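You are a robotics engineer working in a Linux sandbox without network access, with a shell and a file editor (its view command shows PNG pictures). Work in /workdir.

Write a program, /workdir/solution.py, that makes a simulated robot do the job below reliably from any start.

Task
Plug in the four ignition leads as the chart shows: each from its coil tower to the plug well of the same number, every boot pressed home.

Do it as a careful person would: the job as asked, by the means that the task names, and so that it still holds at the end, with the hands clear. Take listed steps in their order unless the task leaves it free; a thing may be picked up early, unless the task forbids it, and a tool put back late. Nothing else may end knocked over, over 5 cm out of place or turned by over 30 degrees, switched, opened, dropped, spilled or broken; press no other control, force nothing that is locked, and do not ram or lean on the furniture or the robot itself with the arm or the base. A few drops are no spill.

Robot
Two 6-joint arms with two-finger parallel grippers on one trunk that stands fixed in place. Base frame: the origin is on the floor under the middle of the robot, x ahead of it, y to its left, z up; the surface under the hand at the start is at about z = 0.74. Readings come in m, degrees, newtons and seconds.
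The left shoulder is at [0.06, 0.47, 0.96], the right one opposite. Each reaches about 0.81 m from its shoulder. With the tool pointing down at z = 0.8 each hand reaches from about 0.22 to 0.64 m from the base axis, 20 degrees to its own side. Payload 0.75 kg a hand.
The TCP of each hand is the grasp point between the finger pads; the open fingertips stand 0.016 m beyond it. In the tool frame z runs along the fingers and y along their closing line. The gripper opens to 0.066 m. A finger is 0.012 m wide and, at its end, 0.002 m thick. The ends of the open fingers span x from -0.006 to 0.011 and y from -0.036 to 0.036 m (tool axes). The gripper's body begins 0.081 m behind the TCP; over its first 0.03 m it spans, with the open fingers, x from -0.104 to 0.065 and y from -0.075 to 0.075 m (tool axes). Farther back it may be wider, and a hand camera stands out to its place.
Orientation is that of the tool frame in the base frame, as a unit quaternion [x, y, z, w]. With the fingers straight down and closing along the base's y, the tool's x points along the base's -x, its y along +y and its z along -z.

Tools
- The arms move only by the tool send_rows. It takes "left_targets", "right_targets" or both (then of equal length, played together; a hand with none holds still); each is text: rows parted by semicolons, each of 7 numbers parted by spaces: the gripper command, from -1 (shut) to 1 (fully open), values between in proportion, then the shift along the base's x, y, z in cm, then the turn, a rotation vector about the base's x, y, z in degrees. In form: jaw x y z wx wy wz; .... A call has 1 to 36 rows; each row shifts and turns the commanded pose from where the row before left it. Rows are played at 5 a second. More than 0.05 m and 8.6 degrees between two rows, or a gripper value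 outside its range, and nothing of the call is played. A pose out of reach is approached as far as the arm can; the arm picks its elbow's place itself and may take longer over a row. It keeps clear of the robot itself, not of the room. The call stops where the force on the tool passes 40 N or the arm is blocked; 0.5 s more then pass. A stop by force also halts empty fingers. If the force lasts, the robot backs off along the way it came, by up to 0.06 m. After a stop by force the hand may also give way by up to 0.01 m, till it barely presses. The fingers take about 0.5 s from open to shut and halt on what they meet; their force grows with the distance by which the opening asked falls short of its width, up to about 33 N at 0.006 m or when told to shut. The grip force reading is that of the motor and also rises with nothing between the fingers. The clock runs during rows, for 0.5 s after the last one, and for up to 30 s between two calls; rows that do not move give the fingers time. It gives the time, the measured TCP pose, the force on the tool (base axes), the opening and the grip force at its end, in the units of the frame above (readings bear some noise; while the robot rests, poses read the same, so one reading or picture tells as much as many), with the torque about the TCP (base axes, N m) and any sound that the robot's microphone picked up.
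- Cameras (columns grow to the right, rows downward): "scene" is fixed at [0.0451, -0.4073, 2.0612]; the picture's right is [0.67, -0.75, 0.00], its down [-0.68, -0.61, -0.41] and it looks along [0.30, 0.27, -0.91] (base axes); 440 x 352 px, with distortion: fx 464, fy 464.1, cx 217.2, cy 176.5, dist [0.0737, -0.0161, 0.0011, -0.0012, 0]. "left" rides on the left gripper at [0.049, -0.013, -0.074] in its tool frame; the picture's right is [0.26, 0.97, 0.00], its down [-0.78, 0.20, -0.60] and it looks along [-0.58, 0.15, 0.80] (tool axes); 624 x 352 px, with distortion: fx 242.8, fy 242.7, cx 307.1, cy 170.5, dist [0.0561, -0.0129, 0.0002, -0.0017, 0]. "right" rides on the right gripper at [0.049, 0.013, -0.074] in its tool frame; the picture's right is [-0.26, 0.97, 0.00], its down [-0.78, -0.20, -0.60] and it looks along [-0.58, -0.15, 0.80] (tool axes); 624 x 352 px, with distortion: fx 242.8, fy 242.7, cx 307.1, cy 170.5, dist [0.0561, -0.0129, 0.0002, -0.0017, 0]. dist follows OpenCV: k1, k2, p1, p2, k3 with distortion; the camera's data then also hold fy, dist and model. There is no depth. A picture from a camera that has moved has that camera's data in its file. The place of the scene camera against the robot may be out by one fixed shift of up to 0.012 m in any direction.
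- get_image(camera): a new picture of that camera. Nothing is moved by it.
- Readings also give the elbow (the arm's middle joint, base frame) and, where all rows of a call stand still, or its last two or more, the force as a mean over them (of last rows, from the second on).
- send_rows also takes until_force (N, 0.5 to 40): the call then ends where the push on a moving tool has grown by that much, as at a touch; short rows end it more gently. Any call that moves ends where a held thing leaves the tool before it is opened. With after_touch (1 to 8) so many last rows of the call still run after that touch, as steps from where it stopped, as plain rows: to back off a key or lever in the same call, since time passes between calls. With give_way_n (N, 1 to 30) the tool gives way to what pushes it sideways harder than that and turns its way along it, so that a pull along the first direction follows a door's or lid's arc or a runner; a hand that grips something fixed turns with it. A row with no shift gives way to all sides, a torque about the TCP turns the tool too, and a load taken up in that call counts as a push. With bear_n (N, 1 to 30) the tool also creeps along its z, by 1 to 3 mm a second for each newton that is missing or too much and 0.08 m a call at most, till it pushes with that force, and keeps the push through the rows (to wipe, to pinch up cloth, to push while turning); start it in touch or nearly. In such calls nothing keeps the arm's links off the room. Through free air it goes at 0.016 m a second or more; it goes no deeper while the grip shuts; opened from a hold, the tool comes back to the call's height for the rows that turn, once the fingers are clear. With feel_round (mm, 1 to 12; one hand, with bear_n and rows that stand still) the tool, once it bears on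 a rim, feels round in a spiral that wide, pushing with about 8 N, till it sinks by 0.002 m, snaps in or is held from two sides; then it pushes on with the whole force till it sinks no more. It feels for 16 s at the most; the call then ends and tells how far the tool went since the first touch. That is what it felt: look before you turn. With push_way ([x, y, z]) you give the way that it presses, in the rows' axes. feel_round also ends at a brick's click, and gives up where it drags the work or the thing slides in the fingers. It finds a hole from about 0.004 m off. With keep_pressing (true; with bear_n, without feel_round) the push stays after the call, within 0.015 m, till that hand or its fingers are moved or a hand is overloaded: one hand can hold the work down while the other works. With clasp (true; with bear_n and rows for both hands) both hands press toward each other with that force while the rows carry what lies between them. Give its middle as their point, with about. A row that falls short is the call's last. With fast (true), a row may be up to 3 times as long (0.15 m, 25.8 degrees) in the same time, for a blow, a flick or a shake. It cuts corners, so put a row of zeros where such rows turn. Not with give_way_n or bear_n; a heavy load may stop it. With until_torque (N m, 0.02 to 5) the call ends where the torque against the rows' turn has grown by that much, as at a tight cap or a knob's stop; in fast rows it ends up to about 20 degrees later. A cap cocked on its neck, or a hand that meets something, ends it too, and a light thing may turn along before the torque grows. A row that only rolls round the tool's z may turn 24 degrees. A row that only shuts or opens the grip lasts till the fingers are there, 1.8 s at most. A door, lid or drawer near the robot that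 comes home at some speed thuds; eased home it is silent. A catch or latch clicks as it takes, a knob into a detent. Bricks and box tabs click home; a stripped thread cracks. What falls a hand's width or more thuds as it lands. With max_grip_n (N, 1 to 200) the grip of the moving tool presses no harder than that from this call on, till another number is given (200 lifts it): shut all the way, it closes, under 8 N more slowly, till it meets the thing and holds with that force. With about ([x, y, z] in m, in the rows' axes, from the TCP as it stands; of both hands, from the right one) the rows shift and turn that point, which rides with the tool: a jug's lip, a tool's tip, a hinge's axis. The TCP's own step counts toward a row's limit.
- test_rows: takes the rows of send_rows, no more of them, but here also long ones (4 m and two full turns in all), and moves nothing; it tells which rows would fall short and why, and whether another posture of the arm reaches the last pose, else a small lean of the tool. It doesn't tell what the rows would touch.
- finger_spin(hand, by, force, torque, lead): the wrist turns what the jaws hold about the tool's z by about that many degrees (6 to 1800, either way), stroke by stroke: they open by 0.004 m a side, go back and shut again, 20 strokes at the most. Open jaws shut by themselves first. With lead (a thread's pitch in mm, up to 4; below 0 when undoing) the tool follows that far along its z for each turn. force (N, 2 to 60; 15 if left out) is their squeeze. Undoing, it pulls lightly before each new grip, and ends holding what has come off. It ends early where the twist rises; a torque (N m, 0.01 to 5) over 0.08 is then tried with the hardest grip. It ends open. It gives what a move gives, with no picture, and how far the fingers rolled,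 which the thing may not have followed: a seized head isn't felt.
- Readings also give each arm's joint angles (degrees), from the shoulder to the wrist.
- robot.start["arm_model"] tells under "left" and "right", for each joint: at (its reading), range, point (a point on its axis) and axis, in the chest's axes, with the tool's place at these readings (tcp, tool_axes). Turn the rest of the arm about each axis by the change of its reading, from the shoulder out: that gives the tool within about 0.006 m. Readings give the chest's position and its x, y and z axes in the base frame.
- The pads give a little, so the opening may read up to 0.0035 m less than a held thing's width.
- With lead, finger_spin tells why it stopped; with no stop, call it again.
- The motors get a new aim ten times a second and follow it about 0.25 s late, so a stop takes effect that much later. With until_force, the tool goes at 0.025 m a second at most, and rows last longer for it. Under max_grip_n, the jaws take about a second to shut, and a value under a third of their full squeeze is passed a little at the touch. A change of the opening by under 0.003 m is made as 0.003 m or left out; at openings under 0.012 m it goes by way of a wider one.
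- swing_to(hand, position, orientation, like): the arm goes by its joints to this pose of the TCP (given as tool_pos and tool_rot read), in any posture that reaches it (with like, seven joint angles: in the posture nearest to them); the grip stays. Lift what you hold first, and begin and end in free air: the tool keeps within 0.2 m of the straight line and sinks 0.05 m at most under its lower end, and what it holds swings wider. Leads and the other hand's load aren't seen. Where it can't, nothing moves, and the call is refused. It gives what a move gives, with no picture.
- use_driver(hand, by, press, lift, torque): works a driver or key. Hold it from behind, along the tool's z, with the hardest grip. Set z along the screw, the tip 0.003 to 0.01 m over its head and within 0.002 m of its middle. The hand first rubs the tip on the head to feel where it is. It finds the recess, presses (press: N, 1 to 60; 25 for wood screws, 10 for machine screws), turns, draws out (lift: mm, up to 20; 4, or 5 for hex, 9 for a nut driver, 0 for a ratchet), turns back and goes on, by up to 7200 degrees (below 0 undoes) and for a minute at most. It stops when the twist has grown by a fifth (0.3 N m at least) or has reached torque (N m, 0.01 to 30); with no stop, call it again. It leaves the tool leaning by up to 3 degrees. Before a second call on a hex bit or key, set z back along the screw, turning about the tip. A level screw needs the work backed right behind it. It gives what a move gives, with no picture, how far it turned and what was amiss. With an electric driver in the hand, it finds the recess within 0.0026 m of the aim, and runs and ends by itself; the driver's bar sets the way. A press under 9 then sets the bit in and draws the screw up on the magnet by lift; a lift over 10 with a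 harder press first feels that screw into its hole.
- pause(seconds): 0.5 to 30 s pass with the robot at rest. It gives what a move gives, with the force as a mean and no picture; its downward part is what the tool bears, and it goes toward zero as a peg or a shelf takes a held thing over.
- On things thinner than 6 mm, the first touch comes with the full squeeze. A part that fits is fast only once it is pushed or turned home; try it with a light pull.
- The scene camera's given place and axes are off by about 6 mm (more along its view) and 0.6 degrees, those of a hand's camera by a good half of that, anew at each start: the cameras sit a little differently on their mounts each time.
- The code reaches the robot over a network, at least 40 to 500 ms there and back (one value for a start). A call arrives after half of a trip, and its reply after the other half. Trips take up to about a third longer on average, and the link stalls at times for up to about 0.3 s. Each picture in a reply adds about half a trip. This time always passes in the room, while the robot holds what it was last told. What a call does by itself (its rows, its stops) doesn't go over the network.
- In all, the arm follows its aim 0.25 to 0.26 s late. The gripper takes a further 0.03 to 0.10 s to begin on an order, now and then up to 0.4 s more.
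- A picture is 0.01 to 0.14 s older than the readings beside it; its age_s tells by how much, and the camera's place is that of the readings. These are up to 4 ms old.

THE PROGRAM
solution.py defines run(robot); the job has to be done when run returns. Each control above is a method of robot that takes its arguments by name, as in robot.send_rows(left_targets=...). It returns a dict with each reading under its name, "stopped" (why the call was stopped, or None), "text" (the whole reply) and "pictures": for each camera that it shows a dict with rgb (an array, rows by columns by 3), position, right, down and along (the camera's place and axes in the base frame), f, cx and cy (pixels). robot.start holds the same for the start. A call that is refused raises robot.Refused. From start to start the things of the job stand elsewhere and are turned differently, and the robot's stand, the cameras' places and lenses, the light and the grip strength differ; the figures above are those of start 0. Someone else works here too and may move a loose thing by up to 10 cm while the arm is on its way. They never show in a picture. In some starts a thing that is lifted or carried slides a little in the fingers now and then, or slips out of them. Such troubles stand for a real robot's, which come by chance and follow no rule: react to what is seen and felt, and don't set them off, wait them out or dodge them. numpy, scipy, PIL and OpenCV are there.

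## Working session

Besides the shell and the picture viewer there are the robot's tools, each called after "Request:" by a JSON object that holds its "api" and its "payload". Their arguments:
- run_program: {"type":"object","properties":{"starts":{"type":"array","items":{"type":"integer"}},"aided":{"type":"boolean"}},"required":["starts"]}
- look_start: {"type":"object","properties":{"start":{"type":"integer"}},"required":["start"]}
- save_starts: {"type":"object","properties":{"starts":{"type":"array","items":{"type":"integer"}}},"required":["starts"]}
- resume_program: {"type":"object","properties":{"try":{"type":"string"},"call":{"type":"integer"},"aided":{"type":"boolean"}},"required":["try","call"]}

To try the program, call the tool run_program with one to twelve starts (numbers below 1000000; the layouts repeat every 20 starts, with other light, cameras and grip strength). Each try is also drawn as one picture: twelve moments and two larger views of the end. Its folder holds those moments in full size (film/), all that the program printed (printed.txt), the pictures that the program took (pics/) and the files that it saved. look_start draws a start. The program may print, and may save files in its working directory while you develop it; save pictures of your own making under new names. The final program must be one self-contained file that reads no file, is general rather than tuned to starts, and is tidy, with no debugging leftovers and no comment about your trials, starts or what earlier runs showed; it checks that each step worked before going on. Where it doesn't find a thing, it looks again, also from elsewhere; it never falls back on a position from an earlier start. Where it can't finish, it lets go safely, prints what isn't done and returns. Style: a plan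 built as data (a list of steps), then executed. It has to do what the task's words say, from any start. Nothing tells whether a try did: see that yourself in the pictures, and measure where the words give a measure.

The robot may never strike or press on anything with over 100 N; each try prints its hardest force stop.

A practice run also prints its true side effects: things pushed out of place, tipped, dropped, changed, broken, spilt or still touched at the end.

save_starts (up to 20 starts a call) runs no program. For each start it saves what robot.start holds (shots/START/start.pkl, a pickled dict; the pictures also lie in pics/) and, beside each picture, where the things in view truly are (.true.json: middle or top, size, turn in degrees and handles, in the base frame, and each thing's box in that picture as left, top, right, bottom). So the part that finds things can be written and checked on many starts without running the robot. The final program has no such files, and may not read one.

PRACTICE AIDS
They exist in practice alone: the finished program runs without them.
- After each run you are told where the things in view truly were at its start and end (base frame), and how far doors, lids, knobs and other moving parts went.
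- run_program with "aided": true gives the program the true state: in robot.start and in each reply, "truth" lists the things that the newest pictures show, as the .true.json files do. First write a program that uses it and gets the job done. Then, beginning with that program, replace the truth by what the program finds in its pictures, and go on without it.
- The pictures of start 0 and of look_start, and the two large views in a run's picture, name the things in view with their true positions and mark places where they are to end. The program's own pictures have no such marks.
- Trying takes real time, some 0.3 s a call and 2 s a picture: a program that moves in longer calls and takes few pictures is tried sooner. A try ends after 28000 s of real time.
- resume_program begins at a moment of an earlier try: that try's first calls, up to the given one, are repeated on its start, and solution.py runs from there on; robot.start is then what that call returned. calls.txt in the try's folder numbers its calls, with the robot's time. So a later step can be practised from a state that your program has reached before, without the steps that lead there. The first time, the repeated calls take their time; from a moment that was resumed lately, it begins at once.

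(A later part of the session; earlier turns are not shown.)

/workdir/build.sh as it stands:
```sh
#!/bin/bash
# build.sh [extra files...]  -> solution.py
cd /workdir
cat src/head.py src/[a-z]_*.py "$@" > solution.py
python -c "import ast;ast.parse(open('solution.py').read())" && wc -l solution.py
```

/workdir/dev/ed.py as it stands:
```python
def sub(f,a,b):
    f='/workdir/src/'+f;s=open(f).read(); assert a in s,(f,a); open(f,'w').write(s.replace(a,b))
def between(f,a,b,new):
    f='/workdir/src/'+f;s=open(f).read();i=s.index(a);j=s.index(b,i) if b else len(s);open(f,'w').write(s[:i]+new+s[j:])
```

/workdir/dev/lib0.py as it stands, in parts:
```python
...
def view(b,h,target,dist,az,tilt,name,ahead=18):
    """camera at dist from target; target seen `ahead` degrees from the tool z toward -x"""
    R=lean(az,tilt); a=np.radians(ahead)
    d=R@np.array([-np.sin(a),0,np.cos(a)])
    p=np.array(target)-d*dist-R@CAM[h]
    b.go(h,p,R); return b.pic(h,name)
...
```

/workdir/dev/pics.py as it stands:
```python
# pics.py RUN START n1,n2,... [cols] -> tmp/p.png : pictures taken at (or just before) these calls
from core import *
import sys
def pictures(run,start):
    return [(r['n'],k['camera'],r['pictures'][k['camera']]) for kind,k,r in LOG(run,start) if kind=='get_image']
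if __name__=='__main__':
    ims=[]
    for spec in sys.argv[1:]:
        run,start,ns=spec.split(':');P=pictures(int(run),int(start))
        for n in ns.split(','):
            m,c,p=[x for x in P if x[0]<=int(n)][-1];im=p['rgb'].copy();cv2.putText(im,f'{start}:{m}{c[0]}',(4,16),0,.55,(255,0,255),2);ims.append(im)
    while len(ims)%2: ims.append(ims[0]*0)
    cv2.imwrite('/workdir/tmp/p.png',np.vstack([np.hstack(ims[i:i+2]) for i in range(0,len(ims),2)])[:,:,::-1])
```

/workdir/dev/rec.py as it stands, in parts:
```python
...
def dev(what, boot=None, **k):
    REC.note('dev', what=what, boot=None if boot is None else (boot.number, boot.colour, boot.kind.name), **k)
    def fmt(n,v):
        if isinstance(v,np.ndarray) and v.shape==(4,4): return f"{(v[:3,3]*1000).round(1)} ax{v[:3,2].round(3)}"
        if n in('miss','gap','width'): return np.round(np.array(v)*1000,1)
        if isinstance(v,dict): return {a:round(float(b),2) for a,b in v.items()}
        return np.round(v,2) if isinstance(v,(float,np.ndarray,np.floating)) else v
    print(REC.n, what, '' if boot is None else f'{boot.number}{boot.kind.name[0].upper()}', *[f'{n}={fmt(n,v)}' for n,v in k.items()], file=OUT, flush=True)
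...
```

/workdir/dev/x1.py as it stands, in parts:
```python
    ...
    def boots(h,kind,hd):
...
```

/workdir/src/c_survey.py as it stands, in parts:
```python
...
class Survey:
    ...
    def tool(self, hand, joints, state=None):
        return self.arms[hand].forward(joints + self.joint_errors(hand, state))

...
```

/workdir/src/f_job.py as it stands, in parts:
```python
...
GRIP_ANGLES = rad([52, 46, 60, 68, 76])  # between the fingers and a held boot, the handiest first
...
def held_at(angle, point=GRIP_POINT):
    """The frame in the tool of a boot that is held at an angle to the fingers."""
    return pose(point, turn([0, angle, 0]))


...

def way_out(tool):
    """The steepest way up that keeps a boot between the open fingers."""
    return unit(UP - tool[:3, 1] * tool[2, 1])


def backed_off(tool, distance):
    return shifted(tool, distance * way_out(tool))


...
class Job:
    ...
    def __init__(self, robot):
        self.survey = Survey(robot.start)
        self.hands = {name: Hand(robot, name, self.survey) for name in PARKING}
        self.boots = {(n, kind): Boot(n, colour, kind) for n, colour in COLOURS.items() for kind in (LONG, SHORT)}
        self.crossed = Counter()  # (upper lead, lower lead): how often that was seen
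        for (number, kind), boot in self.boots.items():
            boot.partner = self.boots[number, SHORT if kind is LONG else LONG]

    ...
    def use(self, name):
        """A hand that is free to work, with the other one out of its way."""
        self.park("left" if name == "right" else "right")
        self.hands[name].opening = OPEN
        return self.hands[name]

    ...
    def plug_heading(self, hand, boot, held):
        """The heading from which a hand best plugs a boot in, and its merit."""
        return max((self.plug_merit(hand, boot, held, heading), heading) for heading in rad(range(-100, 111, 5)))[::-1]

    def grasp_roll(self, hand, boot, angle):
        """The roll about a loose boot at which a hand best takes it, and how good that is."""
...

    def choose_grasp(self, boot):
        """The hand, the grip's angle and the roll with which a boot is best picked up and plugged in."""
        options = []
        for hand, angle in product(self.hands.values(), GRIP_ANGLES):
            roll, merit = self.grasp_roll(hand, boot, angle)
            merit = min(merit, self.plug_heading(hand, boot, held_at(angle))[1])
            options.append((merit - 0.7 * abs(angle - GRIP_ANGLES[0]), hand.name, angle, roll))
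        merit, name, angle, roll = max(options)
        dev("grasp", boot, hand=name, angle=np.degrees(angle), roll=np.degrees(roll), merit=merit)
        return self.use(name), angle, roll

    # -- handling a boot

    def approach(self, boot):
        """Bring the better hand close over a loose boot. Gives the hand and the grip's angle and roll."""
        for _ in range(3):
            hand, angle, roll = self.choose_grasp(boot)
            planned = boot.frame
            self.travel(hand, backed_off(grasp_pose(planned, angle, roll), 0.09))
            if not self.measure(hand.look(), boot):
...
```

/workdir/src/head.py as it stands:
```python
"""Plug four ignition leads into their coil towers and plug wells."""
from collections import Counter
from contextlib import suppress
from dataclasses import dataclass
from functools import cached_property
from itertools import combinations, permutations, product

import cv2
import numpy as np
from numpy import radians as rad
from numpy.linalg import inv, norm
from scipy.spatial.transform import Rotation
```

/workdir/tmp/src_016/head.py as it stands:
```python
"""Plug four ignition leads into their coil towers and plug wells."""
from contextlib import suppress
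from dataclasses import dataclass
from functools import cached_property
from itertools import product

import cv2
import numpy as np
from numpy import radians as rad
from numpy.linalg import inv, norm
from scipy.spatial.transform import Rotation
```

```bash
cd /workdir/dev && grep -n "1S" ../runs/020_start11/dev.txt | sed -n 1,4p | cut -c1-170; grep "1S" ../runs/020_start17/dev.txt | sed -n 1,12p | cut -c1-150; python pics.py 20:11:190,192 20:17:89,93
```

```text
96:188 find 1S score=0.92 spot=[ 0.44 -0.4   0.74] frame=[ 436.5 -313.7  762.8] ax[-0.882 -0.393 -0.259]
97:190 measure 1S score=0.97 quality=0.77 frame=[ 439.  -311.9  762.3] ax[-0.79  -0.263 -0.554] rest=-0.22 roll=30.43
98:190 grasp 1S hand=right angle=76.0 roll=15.0 merit=0.41
99:192 unseen 1S score=0.07
87 find 1S score=0.46 spot=[ 0.32 -0.31  0.74] frame=[ 313.4 -245.9  755.1] ax[-0.393 -0.882 -0.259]
89 measure 1S score=0.56 quality=0.92 frame=[ 313.9 -247.5  756.8] ax[-0.411 -0.912  0.003] rest=2.38 roll=40.37
89 grasp 1S hand=right angle=52.0 roll=15.0 merit=0.66
91 measure 1S score=0.46 quality=0.85 frame=[ 313.9 -247.8  754.9] ax[-0.406 -0.914  0.001] rest=0.71 roll=-29.8
93 measure 1S score=0.5 quality=0.6 frame=[ 311.6 -246.7  756. ] ax[-0.501 -0.865 -0.03 ] rest=2.09 roll=-18.96
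100 gripped 1S miss=[  4.3  -2.7 -12.5] width=11.6 force=[-5.4 -2.6 12.7]
101 TROUBLE 1S why=the right arm fell short: stopped in row 4 (right hand): the held thing left the tool; the commanded pose is n
103 done 1S seated=False
105 find 1S score=0.44 spot=[ 0.31 -0.25  0.74] frame=[ 307.9 -247.   752.2] ax[-0.407 -0.914  0.   ]
107 measure 1S score=0.57 quality=0.91 frame=[ 307.2 -247.7  753.2] ax[-0.475 -0.878  0.063] rest=0.55 roll=-1.39
107 grasp 1S hand=right angle=52.0 roll=0.0 merit=0.98
109 measure 1S score=0.73 quality=0.87 frame=[ 307.2 -247.9  754.1] ax[-0.477 -0.876  0.069] rest=1.48 roll=-0.43
```

View /workdir/tmp/p.png

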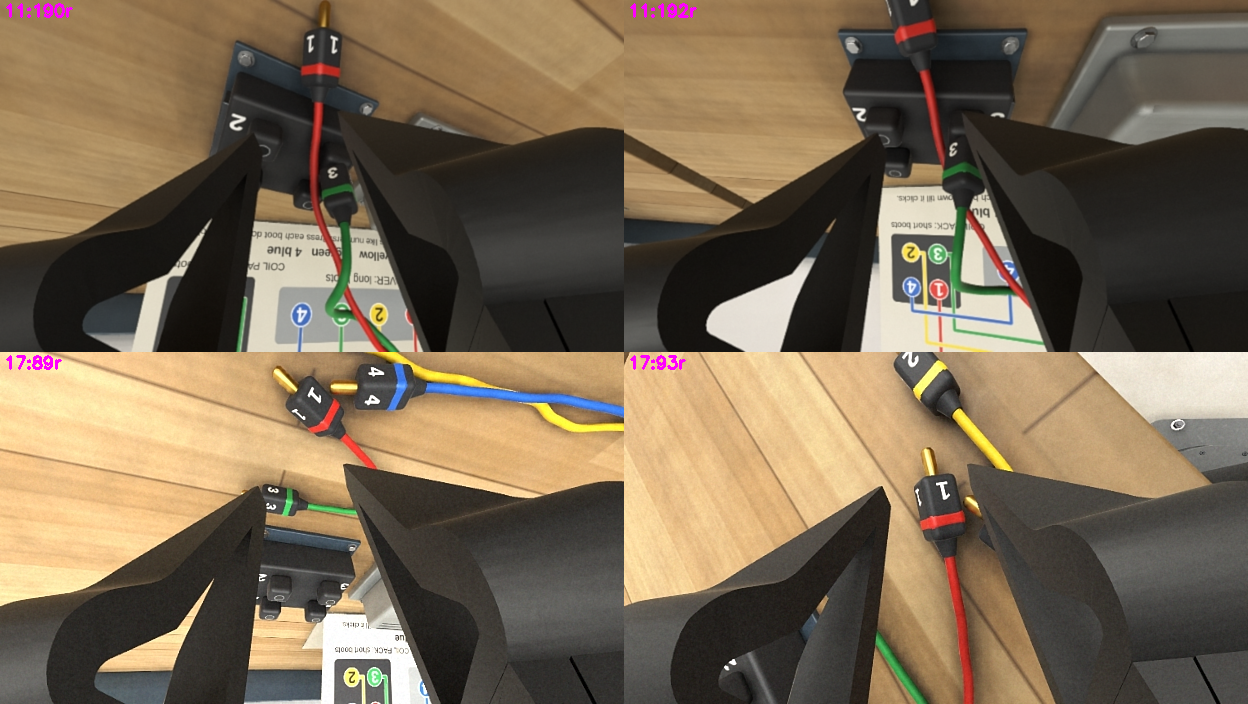

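```bash
cd /workdir/dev && python - <<'E'
from ed import *
between('f_job.py','def way_out(','def backed_off(','''def way_out(tool):
    """The steepest way up that keeps a boot between the open fingers and in the camera's view."""
    slant = np.clip(np.arctan2(tool[2, 0], -tool[2, 2]), rad(10), rad(60))
    return tool[:3, :3] @ [np.sin(slant), 0, -np.cos(slant)]


''')
between('f_job.py','    def choose_grasp(','    # -- handling','''    def choose_grasp(self, boot):
        """The hand, the grip's angle and the roll with which a boot is best picked up and plugged in."""
        options = []
        for hand, angle in product(self.hands.values(), GRIP_ANGLES):
            roll, merit = self.grasp_roll(hand, boot, angle)
            merit = min(merit, self.plug_heading(hand, boot, held_at(angle))[1])
            merit -= 0.7 * abs(angle - GRIP_ANGLES[0]) + 0.2 * self.tried[boot, hand.name, angle]
            options.append((merit, hand.name, angle, roll))
        merit, name, angle, roll = max(options)
        self.tried[boot, name, angle] += 1
        dev("grasp", boot, hand=name, angle=np.degrees(angle), roll=np.degrees(roll), merit=merit)
        return self.use(name), angle, roll

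''')
sub('f_job.py','''        for (number, kind), boot in self.boots.items():''','''        self.tried = Counter()  # (boot, hand, angle): how often that grip was chosen
        for (number, kind), boot in self.boots.items():''')
E
cd .. && ./build.sh dev/rec.py
```

```text
1356 solution.py
```

Request:
{"api": "run_program", "payload": {"starts": [11,8,9,12,13]}}

```text
start 11: the program ran to its end; ended at 591 s after 466 calls; force stops 2, the hardest at 41 N; side effects: none; picture: runs/021_start11/film.png
truly, at the start (base frame, m): red ignition lead middle [0.417, -0.078, 0.745]; red long boot middle [0.384, 0.258, 0.75], turned -82.0 degrees; red short boot middle [0.423, -0.406, 0.75], turned -78.0 degrees; yellow ignition lead middle [0.263, -0.159, 0.744]; yellow long boot middle [0.263, 0.162, 0.75], turned -86.0 degrees; yellow short boot middle [0.264, -0.468, 0.75], turned -137.0 degrees; green ignition lead middle [0.417, -0.141, 0.747]; green long boot middle [0.427, 0.098, 0.757], turned 4.0 degrees; green short boot middle [0.37, -0.363, 0.751], turned -118.0 degrees; blue ignition lead middle [0.312, -0.111, 0.745]; blue long boot middle [0.303, 0.115, 0.75], turned -91.0 degrees; blue short boot middle [0.319, -0.325, 0.75], turned 86.0 degrees; lead chart middle [0.754, -0.18, 0.873], turned -79.0 degrees
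truly, at the end (base frame, m): red ignition lead middle [0.519, -0.055, 0.941]; red long boot middle [0.515, 0.135, 0.805], turned 170.0 degrees; red short boot middle [0.539, -0.275, 0.821], turned 99.0 degrees; yellow ignition lead middle [0.513, -0.152, 0.951]; yellow long boot middle [0.515, 0.047, 0.805], turned -10.0 degrees; yellow short boot middle [0.491, -0.333, 0.821], turned 135.0 degrees; green ignition lead middle [0.513, -0.156, 0.926]; green long boot middle [0.515, -0.041, 0.805], turned -25.0 degrees; green short boot middle [0.491, -0.275, 0.821], turned 142.0 degrees; blue ignition lead middle [0.522, -0.236, 0.925]; blue long boot middle [0.515, -0.129, 0.805], turned -11.0 degrees; blue short boot middle [0.539, -0.333, 0.821], turned 135.0 degrees

start 8: the program ran to its end; ended at 592 s after 423 calls; force stops 0; side effects: none; picture: runs/021_start8/film.png
truly, at the start (base frame, m): red ignition lead middle [0.429, 0.039, 0.744]; red long boot middle [0.463, 0.379, 0.75], turned -97.0 degrees; red short boot middle [0.395, -0.288, 0.75], turned 85.0 degrees; yellow ignition lead middle [0.311, -0.016, 0.744]; yellow long boot middle [0.305, 0.305, 0.75], turned -85.0 degrees; yellow short boot middle [0.317, -0.325, 0.75], turned -136.0 degrees; green ignition lead middle [0.454, 0.034, 0.745]; green long boot middle [0.471, 0.274, 0.75], turned -95.0 degrees; green short boot middle [0.439, -0.195, 0.75], turned -104.0 degrees; blue ignition lead middle [0.348, -0.022, 0.745]; blue long boot middle [0.351, 0.204, 0.75], turned -94.0 degrees; blue short boot middle [0.345, -0.236, 0.75], turned 82.0 degrees
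truly, at the end (base frame, m): red ignition lead middle [0.589, 0.03, 0.959]; red long boot middle [0.565, 0.235, 0.805], turned -1.0 degrees; red short boot middle [0.589, -0.175, 0.821], turned -130.0 degrees; yellow ignition lead middle [0.566, -0.053, 0.95]; yellow long boot middle [0.565, 0.147, 0.805], turned -11.0 degrees; yellow short boot middle [0.541, -0.233, 0.821], turned 135.0 degrees; green ignition lead middle [0.567, -0.063, 0.93]; green long boot middle [0.565, 0.059, 0.805], turned -10.0 degrees; green short boot middle [0.541, -0.175, 0.821], turned -126.0 degrees; blue ignition lead middle [0.577, -0.132, 0.927]; blue long boot middle [0.565, -0.029, 0.806], turned -25.0 degrees; blue short boot middle [0.589, -0.233, 0.821], turned 135.0 degrees

start 9: the program ran to its end; ended at 626 s after 424 calls; force stops 0; side effects: none; picture: runs/021_start9/film.png
truly, at the start (base frame, m): red ignition lead middle [0.413, -0.008, 0.744]; red long boot middle [0.412, 0.333, 0.75], turned -91.0 degrees; red short boot middle [0.415, -0.338, 0.75], turned 91.0 degrees; yellow ignition lead middle [0.273, -0.091, 0.744]; yellow long boot middle [0.269, 0.23, 0.75], turned -85.0 degrees; yellow short boot middle [0.277, -0.401, 0.75], turned -136.0 degrees; green ignition lead middle [0.377, 0.1, 0.745]; green long boot middle [0.372, 0.341, 0.75], turned -89.0 degrees; green short boot middle [0.383, -0.129, 0.75], turned -99.0 degrees; blue ignition lead middle [0.316, 0.032, 0.745]; blue long boot middle [0.309, 0.258, 0.75], turned -91.0 degrees; blue short boot middle [0.322, -0.182, 0.75], turned 86.0 degrees
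truly, at the end (base frame, m): red ignition lead middle [0.545, 0.023, 0.956]; red long boot middle [0.515, 0.235, 0.805], turned -9.0 degrees; red short boot middle [0.539, -0.175, 0.821], turned 95.0 degrees; yellow ignition lead middle [0.516, -0.051, 0.951]; yellow long boot middle [0.515, 0.147, 0.805], turned -9.0 degrees; yellow short boot middle [0.491, -0.233, 0.821], turned 141.0 degrees; green ignition lead middle [0.518, -0.057, 0.931]; green long boot middle [0.515, 0.059, 0.805], turned -9.0 degrees; green short boot middle [0.491, -0.175, 0.821], turned -126.0 degrees; blue ignition lead middle [0.528, -0.131, 0.927]; blue long boot middle [0.515, -0.029, 0.805], turned -19.0 degrees

start 12: the program ran to its end; ended at 617 s after 406 calls; force stops 0; side effects: none; picture: runs/021_start12/film.png
truly, at the start (base frame, m): red ignition lead middle [0.382, 0.035, 0.744]; red long boot middle [0.384, 0.376, 0.75], turned -92.0 degrees; red short boot middle [0.379, -0.294, 0.75], turned 87.0 degrees; yellow ignition lead middle [0.31, -0.019, 0.744]; yellow long boot middle [0.319, 0.302, 0.75], turned -87.0 degrees; yellow short boot middle [0.302, -0.328, 0.75], turned -138.0 degrees; green ignition lead middle [0.432, -0.061, 0.745]; green long boot middle [0.436, 0.18, 0.75], turned -92.0 degrees; green short boot middle [0.428, -0.29, 0.75], turned -101.0 degrees; blue ignition lead middle [0.357, 0.02, 0.745]; blue long boot middle [0.357, 0.246, 0.75], turned -93.0 degrees; blue short boot middle [0.357, -0.195, 0.75], turned 83.0 degrees
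truly, at the end (base frame, m): red ignition lead middle [0.594, 0.025, 0.957]; red long boot middle [0.565, 0.235, 0.805], turned -5.0 degrees; red short boot middle [0.589, -0.174, 0.821], turned 140.0 degrees; yellow ignition lead middle [0.564, -0.05, 0.953]; yellow long boot middle [0.565, 0.147, 0.806], turned -9.0 degrees; yellow short boot middle [0.541, -0.233, 0.821], turned 141.0 degrees; green ignition lead middle [0.568, -0.066, 0.928]; green long boot middle [0.565, 0.059, 0.805], turned -9.0 degrees; green short boot middle [0.541, -0.176, 0.821], turned 146.0 degrees; blue ignition lead middle [0.577, -0.132, 0.927]; blue long boot middle [0.565, -0.029, 0.805], turned -28.0 degrees; blue short boot middle [0.589, -0.233, 0.821], turned 136.0 degrees

start 13: the program ran to its end; ended at 681 s after 496 calls; force stops 0; side effects: none; picture: runs/021_start13/film.png
truly, at the start (base frame, m): red ignition lead middle [0.39, -0.026, 0.744]; red long boot middle [0.419, 0.314, 0.75], turned -96.0 degrees; red short boot middle [0.361, -0.354, 0.75], turned -4.0 degrees; yellow ignition lead middle [0.309, 0.013, 0.744]; yellow long boot middle [0.321, 0.334, 0.75], turned -88.0 degrees; yellow short boot middle [0.298, -0.296, 0.75], turned -139.0 degrees; green ignition lead middle [0.437, -0.095, 0.745]; green long boot middle [0.425, 0.146, 0.75], turned -88.0 degrees; green short boot middle [0.448, -0.324, 0.75], turned -97.0 degrees; blue ignition lead middle [0.361, -0.027, 0.745]; blue long boot middle [0.365, 0.199, 0.75], turned -94.0 degrees; blue short boot middle [0.356, -0.241, 0.75], turned 153.0 degrees
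truly, at the end (base frame, m): red ignition lead middle [0.592, -0.027, 0.957]; red long boot middle [0.565, 0.185, 0.805], turned -4.0 degrees; red short boot middle [0.589, -0.225, 0.821], turned 135.0 degrees; yellow ignition lead middle [0.578, -0.102, 0.947]; yellow long boot middle [0.565, 0.097, 0.805], turned -10.0 degrees; yellow short boot middle [0.541, -0.283, 0.821], turned 135.0 degrees; green ignition lead middle [0.567, -0.113, 0.93]; green long boot middle [0.565, 0.009, 0.805], turned -20.0 degrees; green short boot middle [0.541, -0.225, 0.821], turned -130.0 degrees; blue ignition lead middle [0.575, -0.18, 0.927]; blue long boot middle [0.565, -0.079, 0.805], turned -34.0 degrees; blue short boot middle [0.589, -0.283, 0.821], turned -135.0 degrees
```

```bash
cd /workdir && python dev/brief.py 21 | cut -c1-220
```

```text
== 021_start8 checks {} 1L:-0.3 2L:0.0 3L:-0.1 4L:0.4 1S:-1.0 2S:-1.8(q0.43 s0.77) 3S:-1.0(q0.58 s1.00) 4S:-0.7
 41 1L f0.8 q0.90 L68 q0.90 q0.89 w13 hd0 P13(39mm 32N!) g-0.1
 89 1S f0.6 q0.88 R52 q0.91 q0.92 w13 miss[ 0 -1 -3] hd50 P15(18mm 32N!) g-2.1
135 3L f1.0 q0.90 L52r-15(m-0.1) q0.87 q0.89 w13 miss[ 0  0 -3] hd-10 P14(40mm 14N!) g-1.0
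181 3S f0.9 q0.87/dip34 R52r15 q0.90/dip33 q0.91/dip34 w13 hd55 P13(17mm 32N!) g-0.9
362 2S f0.7 q0.91 R52 q0.90 q0.90 w13 hd45 P13(18mm 26N!) g-1.8(q0.58)
== 021_start9 checks {} 1L:0.1 2L:-0.3 3L:-0.7 4L:0.2 1S:-0.5 2S:-0.0(q0.66 s1.00) 3S:0.1(q0.67 s1.00) 4S:-0.9(q0.65 s0.97)
 41 1L f0.7 q0.94 L52r-15(m-0.4) q0.91 q0.93/rest-1.5 w13 miss[ 1 -1 -3] hd-10 P15(39mm 24N!) g-1.2
 86 1S f0.6 q0.90 R76 q0.91 q0.92 w13 hd5 P5(4mm 16N) P10(19mm 22N!) g-1.7
188 3S f0.4 q0.90/dip24 R52 q0.92/dip23 q0.91/dip23 w13 hd55 P11(17mm 31N!) g-0.4
== 021_start11 checks {(3,1):5,(1,3):2} 1L:0.5 2L:-0.3 3L:-1.0 4L:-0.3 1S:-1.7 2S:0.2(q0.44 s0.76) 3S:-0.7(q0.63 s0.70) 4S:-0.1
 47 3L f1.0 q0.71/rest3.4 L60r-30(m-0.3) q0.78/rest3.9 q0.83/rest3.9 w13 hd-25 P10(39mm 20N!) g-0.9
 90 3S f0.7 q0.92 R68 q0.94 q0.93/rest-1.5 w13 hd50 P4(4mm 16N) P5(4mm 16N) P5(2mm 16N) P5(3mm 16N) P14(13mm 37N) SHOVE! g-0.9
180 1L f0.7 q0.80 L76r-15(m-0.7) q0.74 q0.72 w13 miss[-1  1 -3] hd-10 P12(38mm 14N!) g0.4
223 1S f0.9 q0.63/dip37/rest-2.0 R76r15(m0.4) q0.63/dip40 q0.65/dip41 w13 hd100 P11(18mm 17N!) g-1.2
311 4S f0.9 q0.94/dip32 R52 q0.92/dip33 q0.94/dip32 w13 hd45 P14(17mm 37N) SHOVE! g-1.1
== 021_start12 checks {} 1L:-0.3 2L:0.6 3L:-0.1 4L:-1.2 1S:-0.7 2S:0.3(q0.59 s1.00) 3S:-0.2(q0.57 s1.00) 4S:-1.0
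125 3L f1.0 q0.93 L60 q0.91 q0.91 w13 miss[-1 -3  1] hd-10 P14(39mm 14N!) g-0.8
211 4L f0.9 q0.93 L52 q0.91 q0.92 w13 miss[ 0 -3  1] hd-30 P15(39mm 20N!) g-0.6
== 021_start13 checks {(4,1):1} 1L:-0.5 2L:-0.7 3L:-1.9 4L:-1.3 1S:-0.9 2S:-0.4(q0.67 s1.00) 3S:-0.9(q0.60 s1.00) 4S:-0.2
 89 1S f0.5 q0.89 R52 q0.87/rest1.6 q0.87 w13 hd45 P5(3mm 17N) P6(1mm 16N) P6(1mm 17N) P15(18mm 28N!) g-1.2
259 4L f1.0 q0.93 L60(m0.3) q0.92 q0.92 w13 hd-35(m0.4) P13(39mm 15N!) g-0.6
301 4S f0.9 q0.93/dip36 R52r30 q0.94/dip36 q0.95/dip36 w13 hd45 P4(4mm 15N) P6(1mm 18N) P5(0mm 17N) P5(1mm 16N) P8(17mm 14N!) g-1.3
436 2S f0.2 q0.56/rest17.3 R52 q0.90 q0.90 R46 q0.91 q0.89 w13 hd45 P10(17mm 24N!) g-1.3(q0.65)
```

```bash
cd /workdir && ls && ls src dev && wc -l src/*.py solution.py && cat build.sh
```

```text
build.sh
dev
pics
runs
shots
solution.py
src
start0
tmp
dev:
ba.py
brief.py
core.py
e1.py
e2.py
e3.py
e4.py
e4h.py
e5.py
ed.py
geo.py
kin.py
kin0.py
lib0.py
m1.py
m2.py
m3.py
m4.py
m5.py
only_scan.py
pics.py
rec.py
resume.py
resume_extra.py
scans.py
show.py
stops.py
t1.py
t2.py
t3.py
t4.py
t5.py
t6.py
t7.py
t8.py
x1.py
x2.py

src:
a_geometry.py
b_pictures.py
c_survey.py
d_boots.py
e_motion.py
f_job.py
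head.py
   119 src/a_geometry.py
   119 src/b_pictures.py
   219 src/c_survey.py
   215 src/d_boots.py
   141 src/e_motion.py
   491 src/f_job.py
    13 src/head.py
  1356 solution.py
  2673 total
#!/bin/bash
# build.sh [extra files...]  -> solution.py
cd /workdir
cat src/head.py src/[a-z]_*.py "$@" > solution.py
python -c "import ast;ast.parse(open('solution.py').read())" && wc -l solution.py
```

```bash
cd /workdir && cat src/head.py src/f_job.py
```

```text
"""Plug four ignition leads into their coil towers and plug wells."""
from collections import Counter
from contextlib import suppress
from dataclasses import dataclass
from functools import cached_property
from itertools import combinations, permutations, product

import cv2
import numpy as np
from numpy import radians as rad
from numpy.linalg import inv, norm
from scipy.spatial.transform import Rotation


# ---------------------------------------------------------------- grips and room

GRIP_POINT = np.array([0.0025, 0, 0.0075])  # where a held boot's middle sits in the tool
GRIP_ANGLES = rad([52, 46, 60, 68, 76])  # between the fingers and a held boot, the handiest first
OPEN = 0.034
SEATED = 0.019  # height of a seated boot's middle over its socket
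GRIPPER = np.vstack(  # points on the open fingers, the body, and the two blocks that stand out from it
    [list(product([-0.002 - 0.035 * t, 0.007 + 0.03 * t], np.linspace(-1, 1, 5) * (OPEN / 2 + 0.002 + 0.056 * t),
                  [0.016 - 0.097 * t])) for t in np.linspace(0, 1, 7)]
    + [list(product([-0.04, 0, 0.04], np.linspace(-0.075, 0.075, 5), [-0.081, -0.11, -0.14]))]
    + [list(product([-0.104, -0.07, 0.065], [-0.03, 0, 0.03], [-0.081, -0.11]))])


def held_at(angle, point=GRIP_POINT):
    """The frame in the tool of a boot that is held at an angle to the fingers."""
    return pose(point, turn([0, angle, 0]))


def grasp_pose(frame, angle, roll=0.0):
    """The tool pose that takes a boot by its sides, rolled about the boot from straight above."""
    axis = frame[:3, 2] * [1, 1, 0] + UP * min(frame[2, 2], 0)
    return rolled(frame_along(frame[:3, 3], unit(axis + [1e-4, 0, 0])), roll) @ inv(held_at(angle))


def way_out(tool):
    """The steepest way up that keeps a boot between the open fingers and in the camera's view."""
    slant = np.clip(np.arctan2(tool[2, 0], -tool[2, 2]), rad(10), rad(60))
    return tool[:3, :3] @ [np.sin(slant), 0, -np.cos(slant)]


def backed_off(tool, distance):
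    return shifted(tool, distance * way_out(tool))


def upright(held, heading, middle):
    """The tool pose that holds a boot tip down with its middle at a place."""
    down = -held[:3, 2]
    ahead = unit(UP - down * down[2])
    axes = turn(UP * heading) @ np.array([ahead, np.cross(down, ahead), down])
    return pose(middle - axes @ held[:3, 3], axes)


def box_distance(points, middle, half_size):
    """The least distance of points from an upright box; below zero inside it."""
    beyond = abs(points - middle) - half_size
    return (norm(np.maximum(beyond, 0), axis=1) + np.minimum(beyond.max(1), 0)).min()


# ---------------------------------------------------------------- the job

PARKING = {"left": tool_pose([0.33, 0.44, 1.02], 0, 0), "right": tool_pose([0.33, -0.47, 1.02], 0, 0)}
TRAVEL_HEIGHT = 0.22  # over the table, clear of plugged boots and their cables
ATTEMPTS = 6
HANDY_ORDER = (1, 3, 4, 2)  # no plugged boot stands in the way of a later one
LEAD_ROWS = (-0.1, -0.19, -0.28)  # the strip of table before the cover
SIGHTS = {  # the close looks that calibrate a hand: fixture, sockets, and the view's distance, heading and lean
    "left": [(COVER, (1, 2), 0.2, -70, 25), (COVER, (1, 2), 0.17, 25, 10), (COVER, (2,), 0.15, 0, 45),
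             (COVER, (2, 3), 0.22, -30, 0)],
    "right": [(COVER, (4,), 0.16, 0, 35), (COIL, (1, 2), 0.16, -40, 10), (COIL, (1, 2), 0.16, 70, 30)],
}
FEELING = [0 * UP] * 2 + list(0.0016 * circle(5)) + list(0.003 * circle(8))  # where a tip is tried, round its aim


class Job:
    """What is known of the leads, and the steps that the plan is made of."""

    def __init__(self, robot):
        self.survey = Survey(robot.start)
        self.hands = {name: Hand(robot, name, self.survey) for name in PARKING}
        self.boots = {(n, kind): Boot(n, colour, kind) for n, colour in COLOURS.items() for kind in (LONG, SHORT)}
        self.crossed = Counter()  # (upper lead, lower lead): how often that was seen
        self.tried = Counter()  # (boot, hand, angle): how often that grip was chosen
        for (number, kind), boot in self.boots.items():
            boot.partner = self.boots[number, SHORT if kind is LONG else LONG]

    def socket(self, boot):
        return self.survey.socket(boot.kind.fixture, boot.number)

    # -- getting about

    def raised(self, tool, height=TRAVEL_HEIGHT):
        return shifted(tool, UP * max(self.survey.table + height - tool[2, 3], 0))

    def travel(self, hand, *tools):
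        hand.move(self.raised(hand.pose), self.raised(tools[0]), *tools, stride=0.04)

    def park(self, name):
        hand = self.hands[name]
        if not hand.parked:
            hand.opening = OPEN
            self.travel(hand, PARKING[name])
            hand.parked = True

    def use(self, name):
        """A hand that is free to work, with the other one out of its way."""
        self.park("left" if name == "right" else "right")
        self.hands[name].opening = OPEN
        return self.hands[name]

    def off_cables(self, tool):
        """Whether the fingers are before or above the cables that arch over the fixtures."""
        return tool[0, 3] < self.survey.frame(COVER)[0, 3] - 0.05 or tool[2, 3] > self.survey.table + 0.24

    def room(self, tool, boot):
        """How well the gripper keeps off the table, the fixtures and the other plugged boots; 1 is enough."""
        points = place(tool, GRIPPER)
        rooms = [1, (points[:, 2].min() - self.survey.table + 0.004) / 0.003]
        for fixture in (COVER, COIL):
            rooms.append(box_distance(points, self.survey.frame(fixture)[:3, 3] - UP / 10, [*fixture.half_size, 0.1]) / 0.006)
        for other in self.boots.values():
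            if other.entered and other is not boot:
                rooms.append(box_distance(points, other.frame[:3, 3], [0.011, 0.011, 0.036]) / 0.012)
        return min(rooms)

    # -- finding things

    def view_of(self, name, target, distance, heading, lean, allowed=lambda tool: True):
        """A picture of a place from about this heading and lean (degrees), if the hand gets there."""
        tool = next(filter(allowed, self.hands[name].viewpoints(target, distance, heading, lean)), None)
        if tool is None:
            return None
        hand = self.use(name)
        try:
            self.travel(hand, tool)
        except Trouble:
            return None
        return hand.look()

    def locate(self, name, fixture, distance, heading):
        """Look round the place where a fixture should be till its sockets show."""
        middle = self.survey.frame(fixture)[:3, 3]
        for lean, x, y in product((20, 5), (0, -0.08, 0.08), (0, -0.08, 0.08)):
            self.view_of(name, middle + [x, y, 0], distance, heading, lean)
            if {name, fixture} <= self.survey.found:
                return
        raise Trouble(f"the {fixture.name} is nowhere to be seen")

    def calibrate(self, name):
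        """Learn a hand's errors from close looks at the sockets."""
        useful = 0
        for fixture, numbers, *stance in SIGHTS[name] * 2:
            view = self.view_of(name, np.mean([self.survey.socket(fixture, n) for n in numbers], 0), *stance)
            useful += bool(view and view.rings)
            dev("sight", None, rings=view and len(view.rings))
            if useful == len(SIGHTS[name]):
                return
        if useful < 2:
            raise Trouble(f"the sockets do not show clearly to the {name} hand")

    def places(self, rows):
        """Places on the table along the fixtures, in rows that lie so far behind the cover."""
        x, y, _ = self.survey.frame(COVER)[:3, 3]
        return [np.array([x + dx, y + dy, self.survey.table]) for dy in (-0.38, -0.1, 0.18) for dx in rows]

    def look_down(self, spot, heading, distance=0.29):
        """A picture of a place from above. The loose boots in it are noted."""
        view = self.view_of("left" if spot[1] > 0 else "right", spot, distance, heading, 10, self.off_cables)
        for boot in self.boots.values():
            if view and not boot.entered:
                frame, score = search_boot(view, boot, self.survey.table, [0], [0])
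                boot.frame = frame if score > 0.4 else boot.frame
        return view

    def scan(self):
        """Look over the leads to see which lies across which."""
        for view in filter(None, (self.look_down(spot, 0) for spot in self.places(LEAD_ROWS))):
            dev("scan", None, ok=True)
            self.crossed.update((upper, lower) for upper, lower, where in crossings(view, self.survey.table + 0.005)
                                if where[0] < self.survey.frame(COVER)[0, 3])

    def lead_order(self):
        """The leads from the top of the pile down. Tower 1 cannot be reached once 3 and 4 are both taken."""
        def cost(order):
            return sum(max(self.crossed[later, first] - 1, 0) + 0.2 * (HANDY_ORDER.index(first) > HANDY_ORDER.index(later))
                       for first, later in combinations(order, 2))

        dev("order", None, crossed=str(dict(self.crossed)))
        return min((order for order in permutations(HANDY_ORDER) if {3, 4} & set(order[order.index(1):])), key=cost)

    def lookouts(self, boot):
        """Places on the table to look at for a boot, each with a heading, the likeliest first."""
        near, far = self.places(LEAD_ROWS), self.places((0, 0.1))
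        if boot.frame is not None:
            last = np.r_[boot.frame[:2, 3], self.survey.table]
            yield from ((last, heading) for heading in (0, -50, 50))
        near.sort(key=lambda spot: norm(spot - self.socket(boot)))
        yield from ((spot, 0) for spot in near + far)
        yield from product(near + far, (-55, 55))

    def find(self, boot):
        """Look over the table till a loose boot shows, and make sure of it from near by."""
        for spot, heading in self.lookouts(boot):
            view = self.look_down(spot, heading)
            frame, score = self.search(view, boot) if view else (None, 0)
            dev("find", boot, score=score, spot=spot, frame=frame)
            if score > 0.1:
                towards = np.degrees(np.arctan2(*(frame - view.camera)[1::-1, 3]))
                view = self.look_down(frame[:3, 3], np.clip(towards, -70, 70), 0.18)
                if view and self.measure(view, boot):
                    return
        raise Trouble(f"the {boot} is nowhere to be seen")

    def search(self, view, boot):
        """The likeliest frame of a boot on the table or on a fixture, and its likeness."""
        found = [search_boot(view, boot, self.survey.table)]
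        for fixture in (COVER, COIL):
            top = self.survey.frame(fixture)[:3, 3]
            frame, score = search_boot(view, boot, top[2], (-0.02, 0))
            if score and box_distance(frame[None, :3, 3], top, [*fixture.half_size, 0.1]) < 0.015:
                found.append((frame, 0.9 * score))
        return max(found, key=lambda item: item[1])

    def measure(self, view, boot):
        """Fit the frame of a loose boot to a picture. Gives whether it shows clearly."""
        def resting(frame):
            return [(frame[2, 3] - boot.kind.height(frame) - self.survey.table) / 0.0015]

        frame, score = self.search(view, boot)
        if score < 0.15:
            dev("unseen", boot, score=score)
            return False
        frame, quality = fit_boot(view, boot, frame, frame, np.r_[[0.008] * 3, rad([15, 15])], hints=resting)
        dev("measure", boot, score=score, quality=quality, frame=frame, rest=resting(frame)[0] * 1.5, roll=np.degrees(fit_boot.last[0][5]))
        if quality > 0.45:
            boot.frame = frame
        return quality > 0.45

    def measure_held(self, hand, boot, held):
        """The frame in the tool of a held boot, from a picture and from where it was."""
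        if not hand.holding:
            raise Trouble(f"the {boot} is not in the fingers")
        view = hand.look()
        expected = view.tool @ frame_along(held[:3, 3], held[:3, 2], -UP)
        frame, score = search_near(view, boot, expected, np.r_[0.002, 0.0005, 0.004, rad([2, 7, 0])])
        frame, quality = fit_boot(view, boot, frame, expected, np.r_[0.003, 0.0005, 0.005, rad([2, 10])], view.opening + 0.001)
        held = inv(view.tool) @ frame
        dev("held", boot, score=score, quality=quality, held=held, roll=np.degrees(fit_boot.last[0][5]), squash=fit_boot.last[0][6], rings=len(view.rings))
        if quality < 0.5 or (abs(place(inv(held), GRIP_POINT)) > [0.008, 0.008, 0.009]).any():
            raise Trouble(f"the {boot} is not held as it should be")
        return held

    def inspect(self, view, boot):
        """Take from a picture how a boot stands in its socket. Gives whether it shows there."""
        heights = np.arange(-0.003, boot.kind.tip[2] - SEATED, 0.001)
        seat = self.socket(boot) + UP * SEATED
        scores = likeness(view, boot, seat + np.outer(heights, UP), np.outer(heights * 0 - 1, UP))
        start = pose(seat + UP * heights[scores.argmax()], TOOL_DOWN)
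        frame, quality = fit_boot(view, boot, start, start, np.r_[0.0006, 0.0006, 0.003, rad([1.5, 1.5])])
        dev("gap", boot, score=scores.max(), quality=quality, gap=frame[2, 3] - seat[2])
        if scores.max() < 0.2 or quality < (0.4 if boot.seated else 0.5):
            return False
        boot.frame, boot.seated = frame, frame[2, 3] - seat[2] < (0.003 if boot.seated else 0)
        return True

    # -- choosing how to hold a boot

    def plug_merit(self, hand, boot, held, heading):
        """How well a hand can plug a held boot in from a heading; 1 is the best, below 0 is doubtful."""
        low, high = (upright(held, heading, self.socket(boot) + UP * height) for height in (SEATED, 0.08))
        ease = min(hand.ease(low), hand.ease(high)) / rad(15)
        return min(ease, self.room(low, boot)) - 0.1 * abs(heading - boot.kind.heading)

    def plug_heading(self, hand, boot, held):
        """The heading from which a hand best plugs a boot in, and its merit."""
        return max((self.plug_merit(hand, boot, held, heading), heading) for heading in rad(range(-100, 111, 5)))[::-1]

    def grasp_roll(self, hand, boot, angle):
        """The roll about a loose boot at which a hand best takes it, and how good that is."""
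        def merit(roll):
            tool = grasp_pose(boot.frame, angle, roll)
            ease = min(hand.ease(tool), hand.ease(backed_off(tool, 0.03))) / rad(12)
            on_corners = 2 * np.prod(tool[:3, 1] @ boot.frame[:3, :2])
            return min(ease, self.room(tool, boot)) - 0.6 * abs(roll) * norm(boot.frame[:2, 2]) - 0.5 * on_corners**4

        return max(((merit(roll), roll) for roll in rad(range(-165, 181, 15))))[::-1]

    def choose_grasp(self, boot):
        """The hand, the grip's angle and the roll with which a boot is best picked up and plugged in."""
        options = []
        for hand, angle in product(self.hands.values(), GRIP_ANGLES):
            roll, merit = self.grasp_roll(hand, boot, angle)
            merit = min(merit, self.plug_heading(hand, boot, held_at(angle))[1])
            merit -= 0.7 * abs(angle - GRIP_ANGLES[0]) + 0.2 * self.tried[boot, hand.name, angle]
            options.append((merit, hand.name, angle, roll))
        merit, name, angle, roll = max(options)
        self.tried[boot, name, angle] += 1
        dev("grasp", boot, hand=name, angle=np.degrees(angle), roll=np.degrees(roll), merit=merit)
        return self.use(name), angle, roll

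    # -- handling a boot

    def approach(self, boot):
        """Bring the better hand close over a loose boot. Gives the hand and the grip's angle and roll."""
        for _ in range(3):
            hand, angle, roll = self.choose_grasp(boot)
            planned = boot.frame
            self.travel(hand, backed_off(grasp_pose(planned, angle, roll), 0.09))
            if not self.measure(hand.look(), boot):
                break
            hand.move(backed_off(grasp_pose(boot.frame, angle, roll), 0.042), stride=0.02)
            if not self.measure(hand.look(), boot):
                break
            if norm((boot.frame - planned)[:3, 3]) < 0.015 and boot.frame[:3, 2] @ planned[:3, 2] > 0.97:
                return hand, angle, roll
        raise Trouble(f"the {boot} is not where it was")

    def pick_up(self, hand, boot, angle, roll):
        """Take a loose boot from close over it and lift it. Gives its frame in the tool."""
        tool, middle = grasp_pose(boot.frame, angle, roll), boot.frame[:3, 3]
        out = way_out(tool)
        hand.correct(backed_off(tool, 0.032))
        hand.glide(GRIP_POINT, middle + 0.02 * out, 0.0015)
        hand.opening = 0.006 + np.ptp(place(inv(tool) @ boot.frame, BODY)[:, 1])
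        for _ in range(7):
            miss = middle - place(hand.pose, GRIP_POINT)
            if miss @ out > -0.001 or hand.force[2] > 8:
                break
            hand.step(GRIP_POINT, 0.7 * (miss - out * (miss @ out)) + out * max(miss @ out, -0.006))
        hand.grip(0)
        hand.taken_at = hand.pose
        dev("gripped", boot, miss=miss, width=hand.reading("gripper_width"), force=hand.force)
        if not hand.holding:
            raise Trouble(f"the fingers missed the {boot}")
        held = held_at(angle, place(inv(hand.pose), middle) * [1, 0, 1])
        hand.move(shifted(hand.pose, UP * 0.07), stride=0.02)
        return self.measure_held(hand, boot, held)

    def carry(self, hand, boot, held):
        """Bring a held boot over its socket, tip down. Gives its frame in the tool."""
        heading, merit = self.plug_heading(hand, boot, held)
        dev("carry", boot, heading=np.degrees(heading), merit=merit)
        over = self.socket(boot) + boot.kind.tip
        hover = upright(held, heading, over + UP * 0.028)
        hand.move(self.raised(hand.pose, 0.15), shifted(hover, UP * 0.03 - 0.05 * level(heading)), hover, stride=0.025)
        held = self.measure_held(hand, boot, held)
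        hand.correct(upright(held, heading, over + UP * 0.018))
        return held

    def insert(self, hand, boot, held):
        """Lower a held boot into its socket and press it home. If it lands on the rim, try beside that."""
        for offset in FEELING:
            hand.glide(place(held, boot.kind.tip), self.socket(boot) + offset + UP * 0.008, 0.002)
            held = self.measure_held(hand, boot, held)
            tip, mouth = place(held, boot.kind.tip), self.socket(boot) + offset
            hand.glide(tip, mouth + UP * 0.001, 0.0008)
            self.press(hand, boot, tip, mouth)
            if boot.entered:
                boot.frame = hand.pose @ held
                self.survey.filled.add((boot.kind.fixture, boot.number))
                return
            hand.step(tip, UP * 0.012)
        raise Trouble(f"the {boot} did not find its socket")

    def press(self, hand, boot, tip, mouth):
        """Press a held boot straight down: lightly till its tip is in the socket's mouth, then till it snaps."""
        sag, sunk, hand.snapped = hand.sag, 0.003, False
        for _ in range(45):
            miss, force = mouth - place(hand.pose, tip), hand.force
            boot.entered = miss[2] > 0.0042
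            dev("press", boot, miss=miss, force=force, snapped=hand.snapped)
            if hand.snapped or force[2] > 15 and not boot.entered:
                break
            if norm(force) > 35:
                with suppress(Trouble):
                    hand.push(tip, -12 * UP, 0)
                dev("shove", boot, miss=mouth - place(hand.pose, tip), force=hand.force, snapped=hand.snapped)
                break
            if sunk > 0.0015 and force[2] < 6:
                hand.step(tip, np.r_[0.7 * miss[:2], -0.005 if boot.entered else -0.003])
            else:
                sideways = 0.4 * force[:2] + (0 if boot.entered else 1000 * miss[:2])
                hand.push(tip, np.r_[sideways, -2.5 * (sunk < 0.002)], sunk)
            sunk = (mouth - place(hand.pose, tip) - miss)[2]
        boot.seated = hand.snapped
        with suppress(Trouble):
            hand.play(hand.line(hand.aim, hand.joints + sag))

    def let_go(self, hand):
        hand.grip(OPEN)
        tool = hand.pose
        hand.move(shifted(tool, -0.05 * tool[:3, 2] + UP * 0.01), stride=0.015)

    def put_down(self, hand, tool):
        """Lower a held boot gently to where the tool has this pose."""
        hand.move(self.raised(hand.pose, 0.16), self.raised(tool, 0.16), shifted(tool, UP * 0.03))
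        hand.move(shifted(tool, UP * 0.008), stride=0.008)

    def recover(self, boot):
        """Free the hands after trouble; a held boot goes back to where it lay."""
        for hand in self.hands.values():
            if hand.holding and not boot.entered:
                with suppress(Trouble):
                    self.put_down(hand, hand.taken_at)
            if not hand.parked:
                with suppress(Trouble):
                    self.let_go(hand)

    def fetch_and_insert(self, boot):
        self.find(boot)
        hand, angle, roll = self.approach(boot)
        held = self.pick_up(hand, boot, angle, roll)
        self.insert(hand, boot, self.carry(hand, boot, held))
        return hand

    def press_again(self, boot):
        """Take a boot that stands too high in its socket and press it home."""
        options = [(*self.plug_heading(hand, boot, held_at(angle))[::-1], hand.name, angle)
                   for hand, angle in product(self.hands.values(), GRIP_ANGLES[:2])]
        _, heading, name, angle = max(options)
        hand, middle = self.use(name), boot.frame[:3, 3]
        tool = upright(held_at(angle), heading, middle)
        self.travel(hand, shifted(tool, -0.06 * tool[:3, 2]))
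        hand.correct(shifted(tool, -0.035 * tool[:3, 2]))
        for back in (0.025, 0.012, 0, 0):
            hand.step(GRIP_POINT, middle - back * tool[:3, 2] - place(hand.pose, GRIP_POINT))
        hand.grip(0)
        held = self.measure_held(hand, boot, inv(hand.pose) @ boot.frame)
        self.press(hand, boot, place(held, boot.kind.tip), self.socket(boot))
        return hand

    def look_at_socket(self, boot):
        """Look from several sides whether a boot is in its socket, and how deep."""
        name, boot.entered = "left" if self.socket(boot)[1] > 0.03 else "right", True
        for heading in (20, -20, 55, -55):
            view = self.view_of(name, self.socket(boot) + UP * 0.025, 0.16, heading, 40)
            if view and self.inspect(view, boot):
                return
        boot.entered = boot.seated = False
        self.survey.filled.discard((boot.kind.fixture, boot.number))

    def plug(self, number, kind):
        """Get one boot home in its socket."""
        boot = self.boots[number, kind]
        for _ in range(ATTEMPTS):
            try:
                if boot.entered:
                    self.look_at_socket(boot)
                if not boot.seated:
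                    hand = self.press_again(boot) if boot.entered else self.fetch_and_insert(boot)
                    self.let_go(hand)
                    if not self.inspect(hand.look(), boot):
                        continue
                    dev("done", boot, seated=boot.seated)
                if boot.seated:
                    return
            except Trouble as trouble:
                print(f"Trouble: {trouble}.")
                dev("TROUBLE", boot, why=str(trouble)[:110])
                self.recover(boot)
                dev("done", boot, seated=boot.seated)

    def check(self, number, kind):
        """Look whether a boot is still home, and plug it again if not."""
        self.boots[number, kind].entered = True
        self.plug(number, kind)


PREPARATION = [
    (Job.locate, "left", COVER, 0.34, -10),
    (Job.calibrate, "left"),
    (Job.locate, "right", COIL, 0.26, 15),
    (Job.calibrate, "right"),
    (Job.scan,),
]


def plan(order):
    """Each lead in turn, its long boot first; then a last look at every boot."""
    return ([(Job.plug, number, kind) for number in order for kind in (LONG, SHORT)]
            + [(Job.check, number, kind) for kind in (LONG, SHORT) for number in COLOURS])


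def execute(job, steps):
    for step, *arguments in steps:
        step(job, *arguments)


def run(robot):
    job = Job(robot)
    try:
        execute(job, PREPARATION)
        execute(job, plan(job.lead_order()))
    except Trouble as trouble:
        print(f"Giving up: {trouble}.")
    for name in job.hands:
        with suppress(Trouble):
            job.park(name)
    missing = [str(boot) for boot in job.boots.values() if not boot.seated]
    if missing:
        print(f"Not done: {', '.join(missing)} not pressed home.")
```

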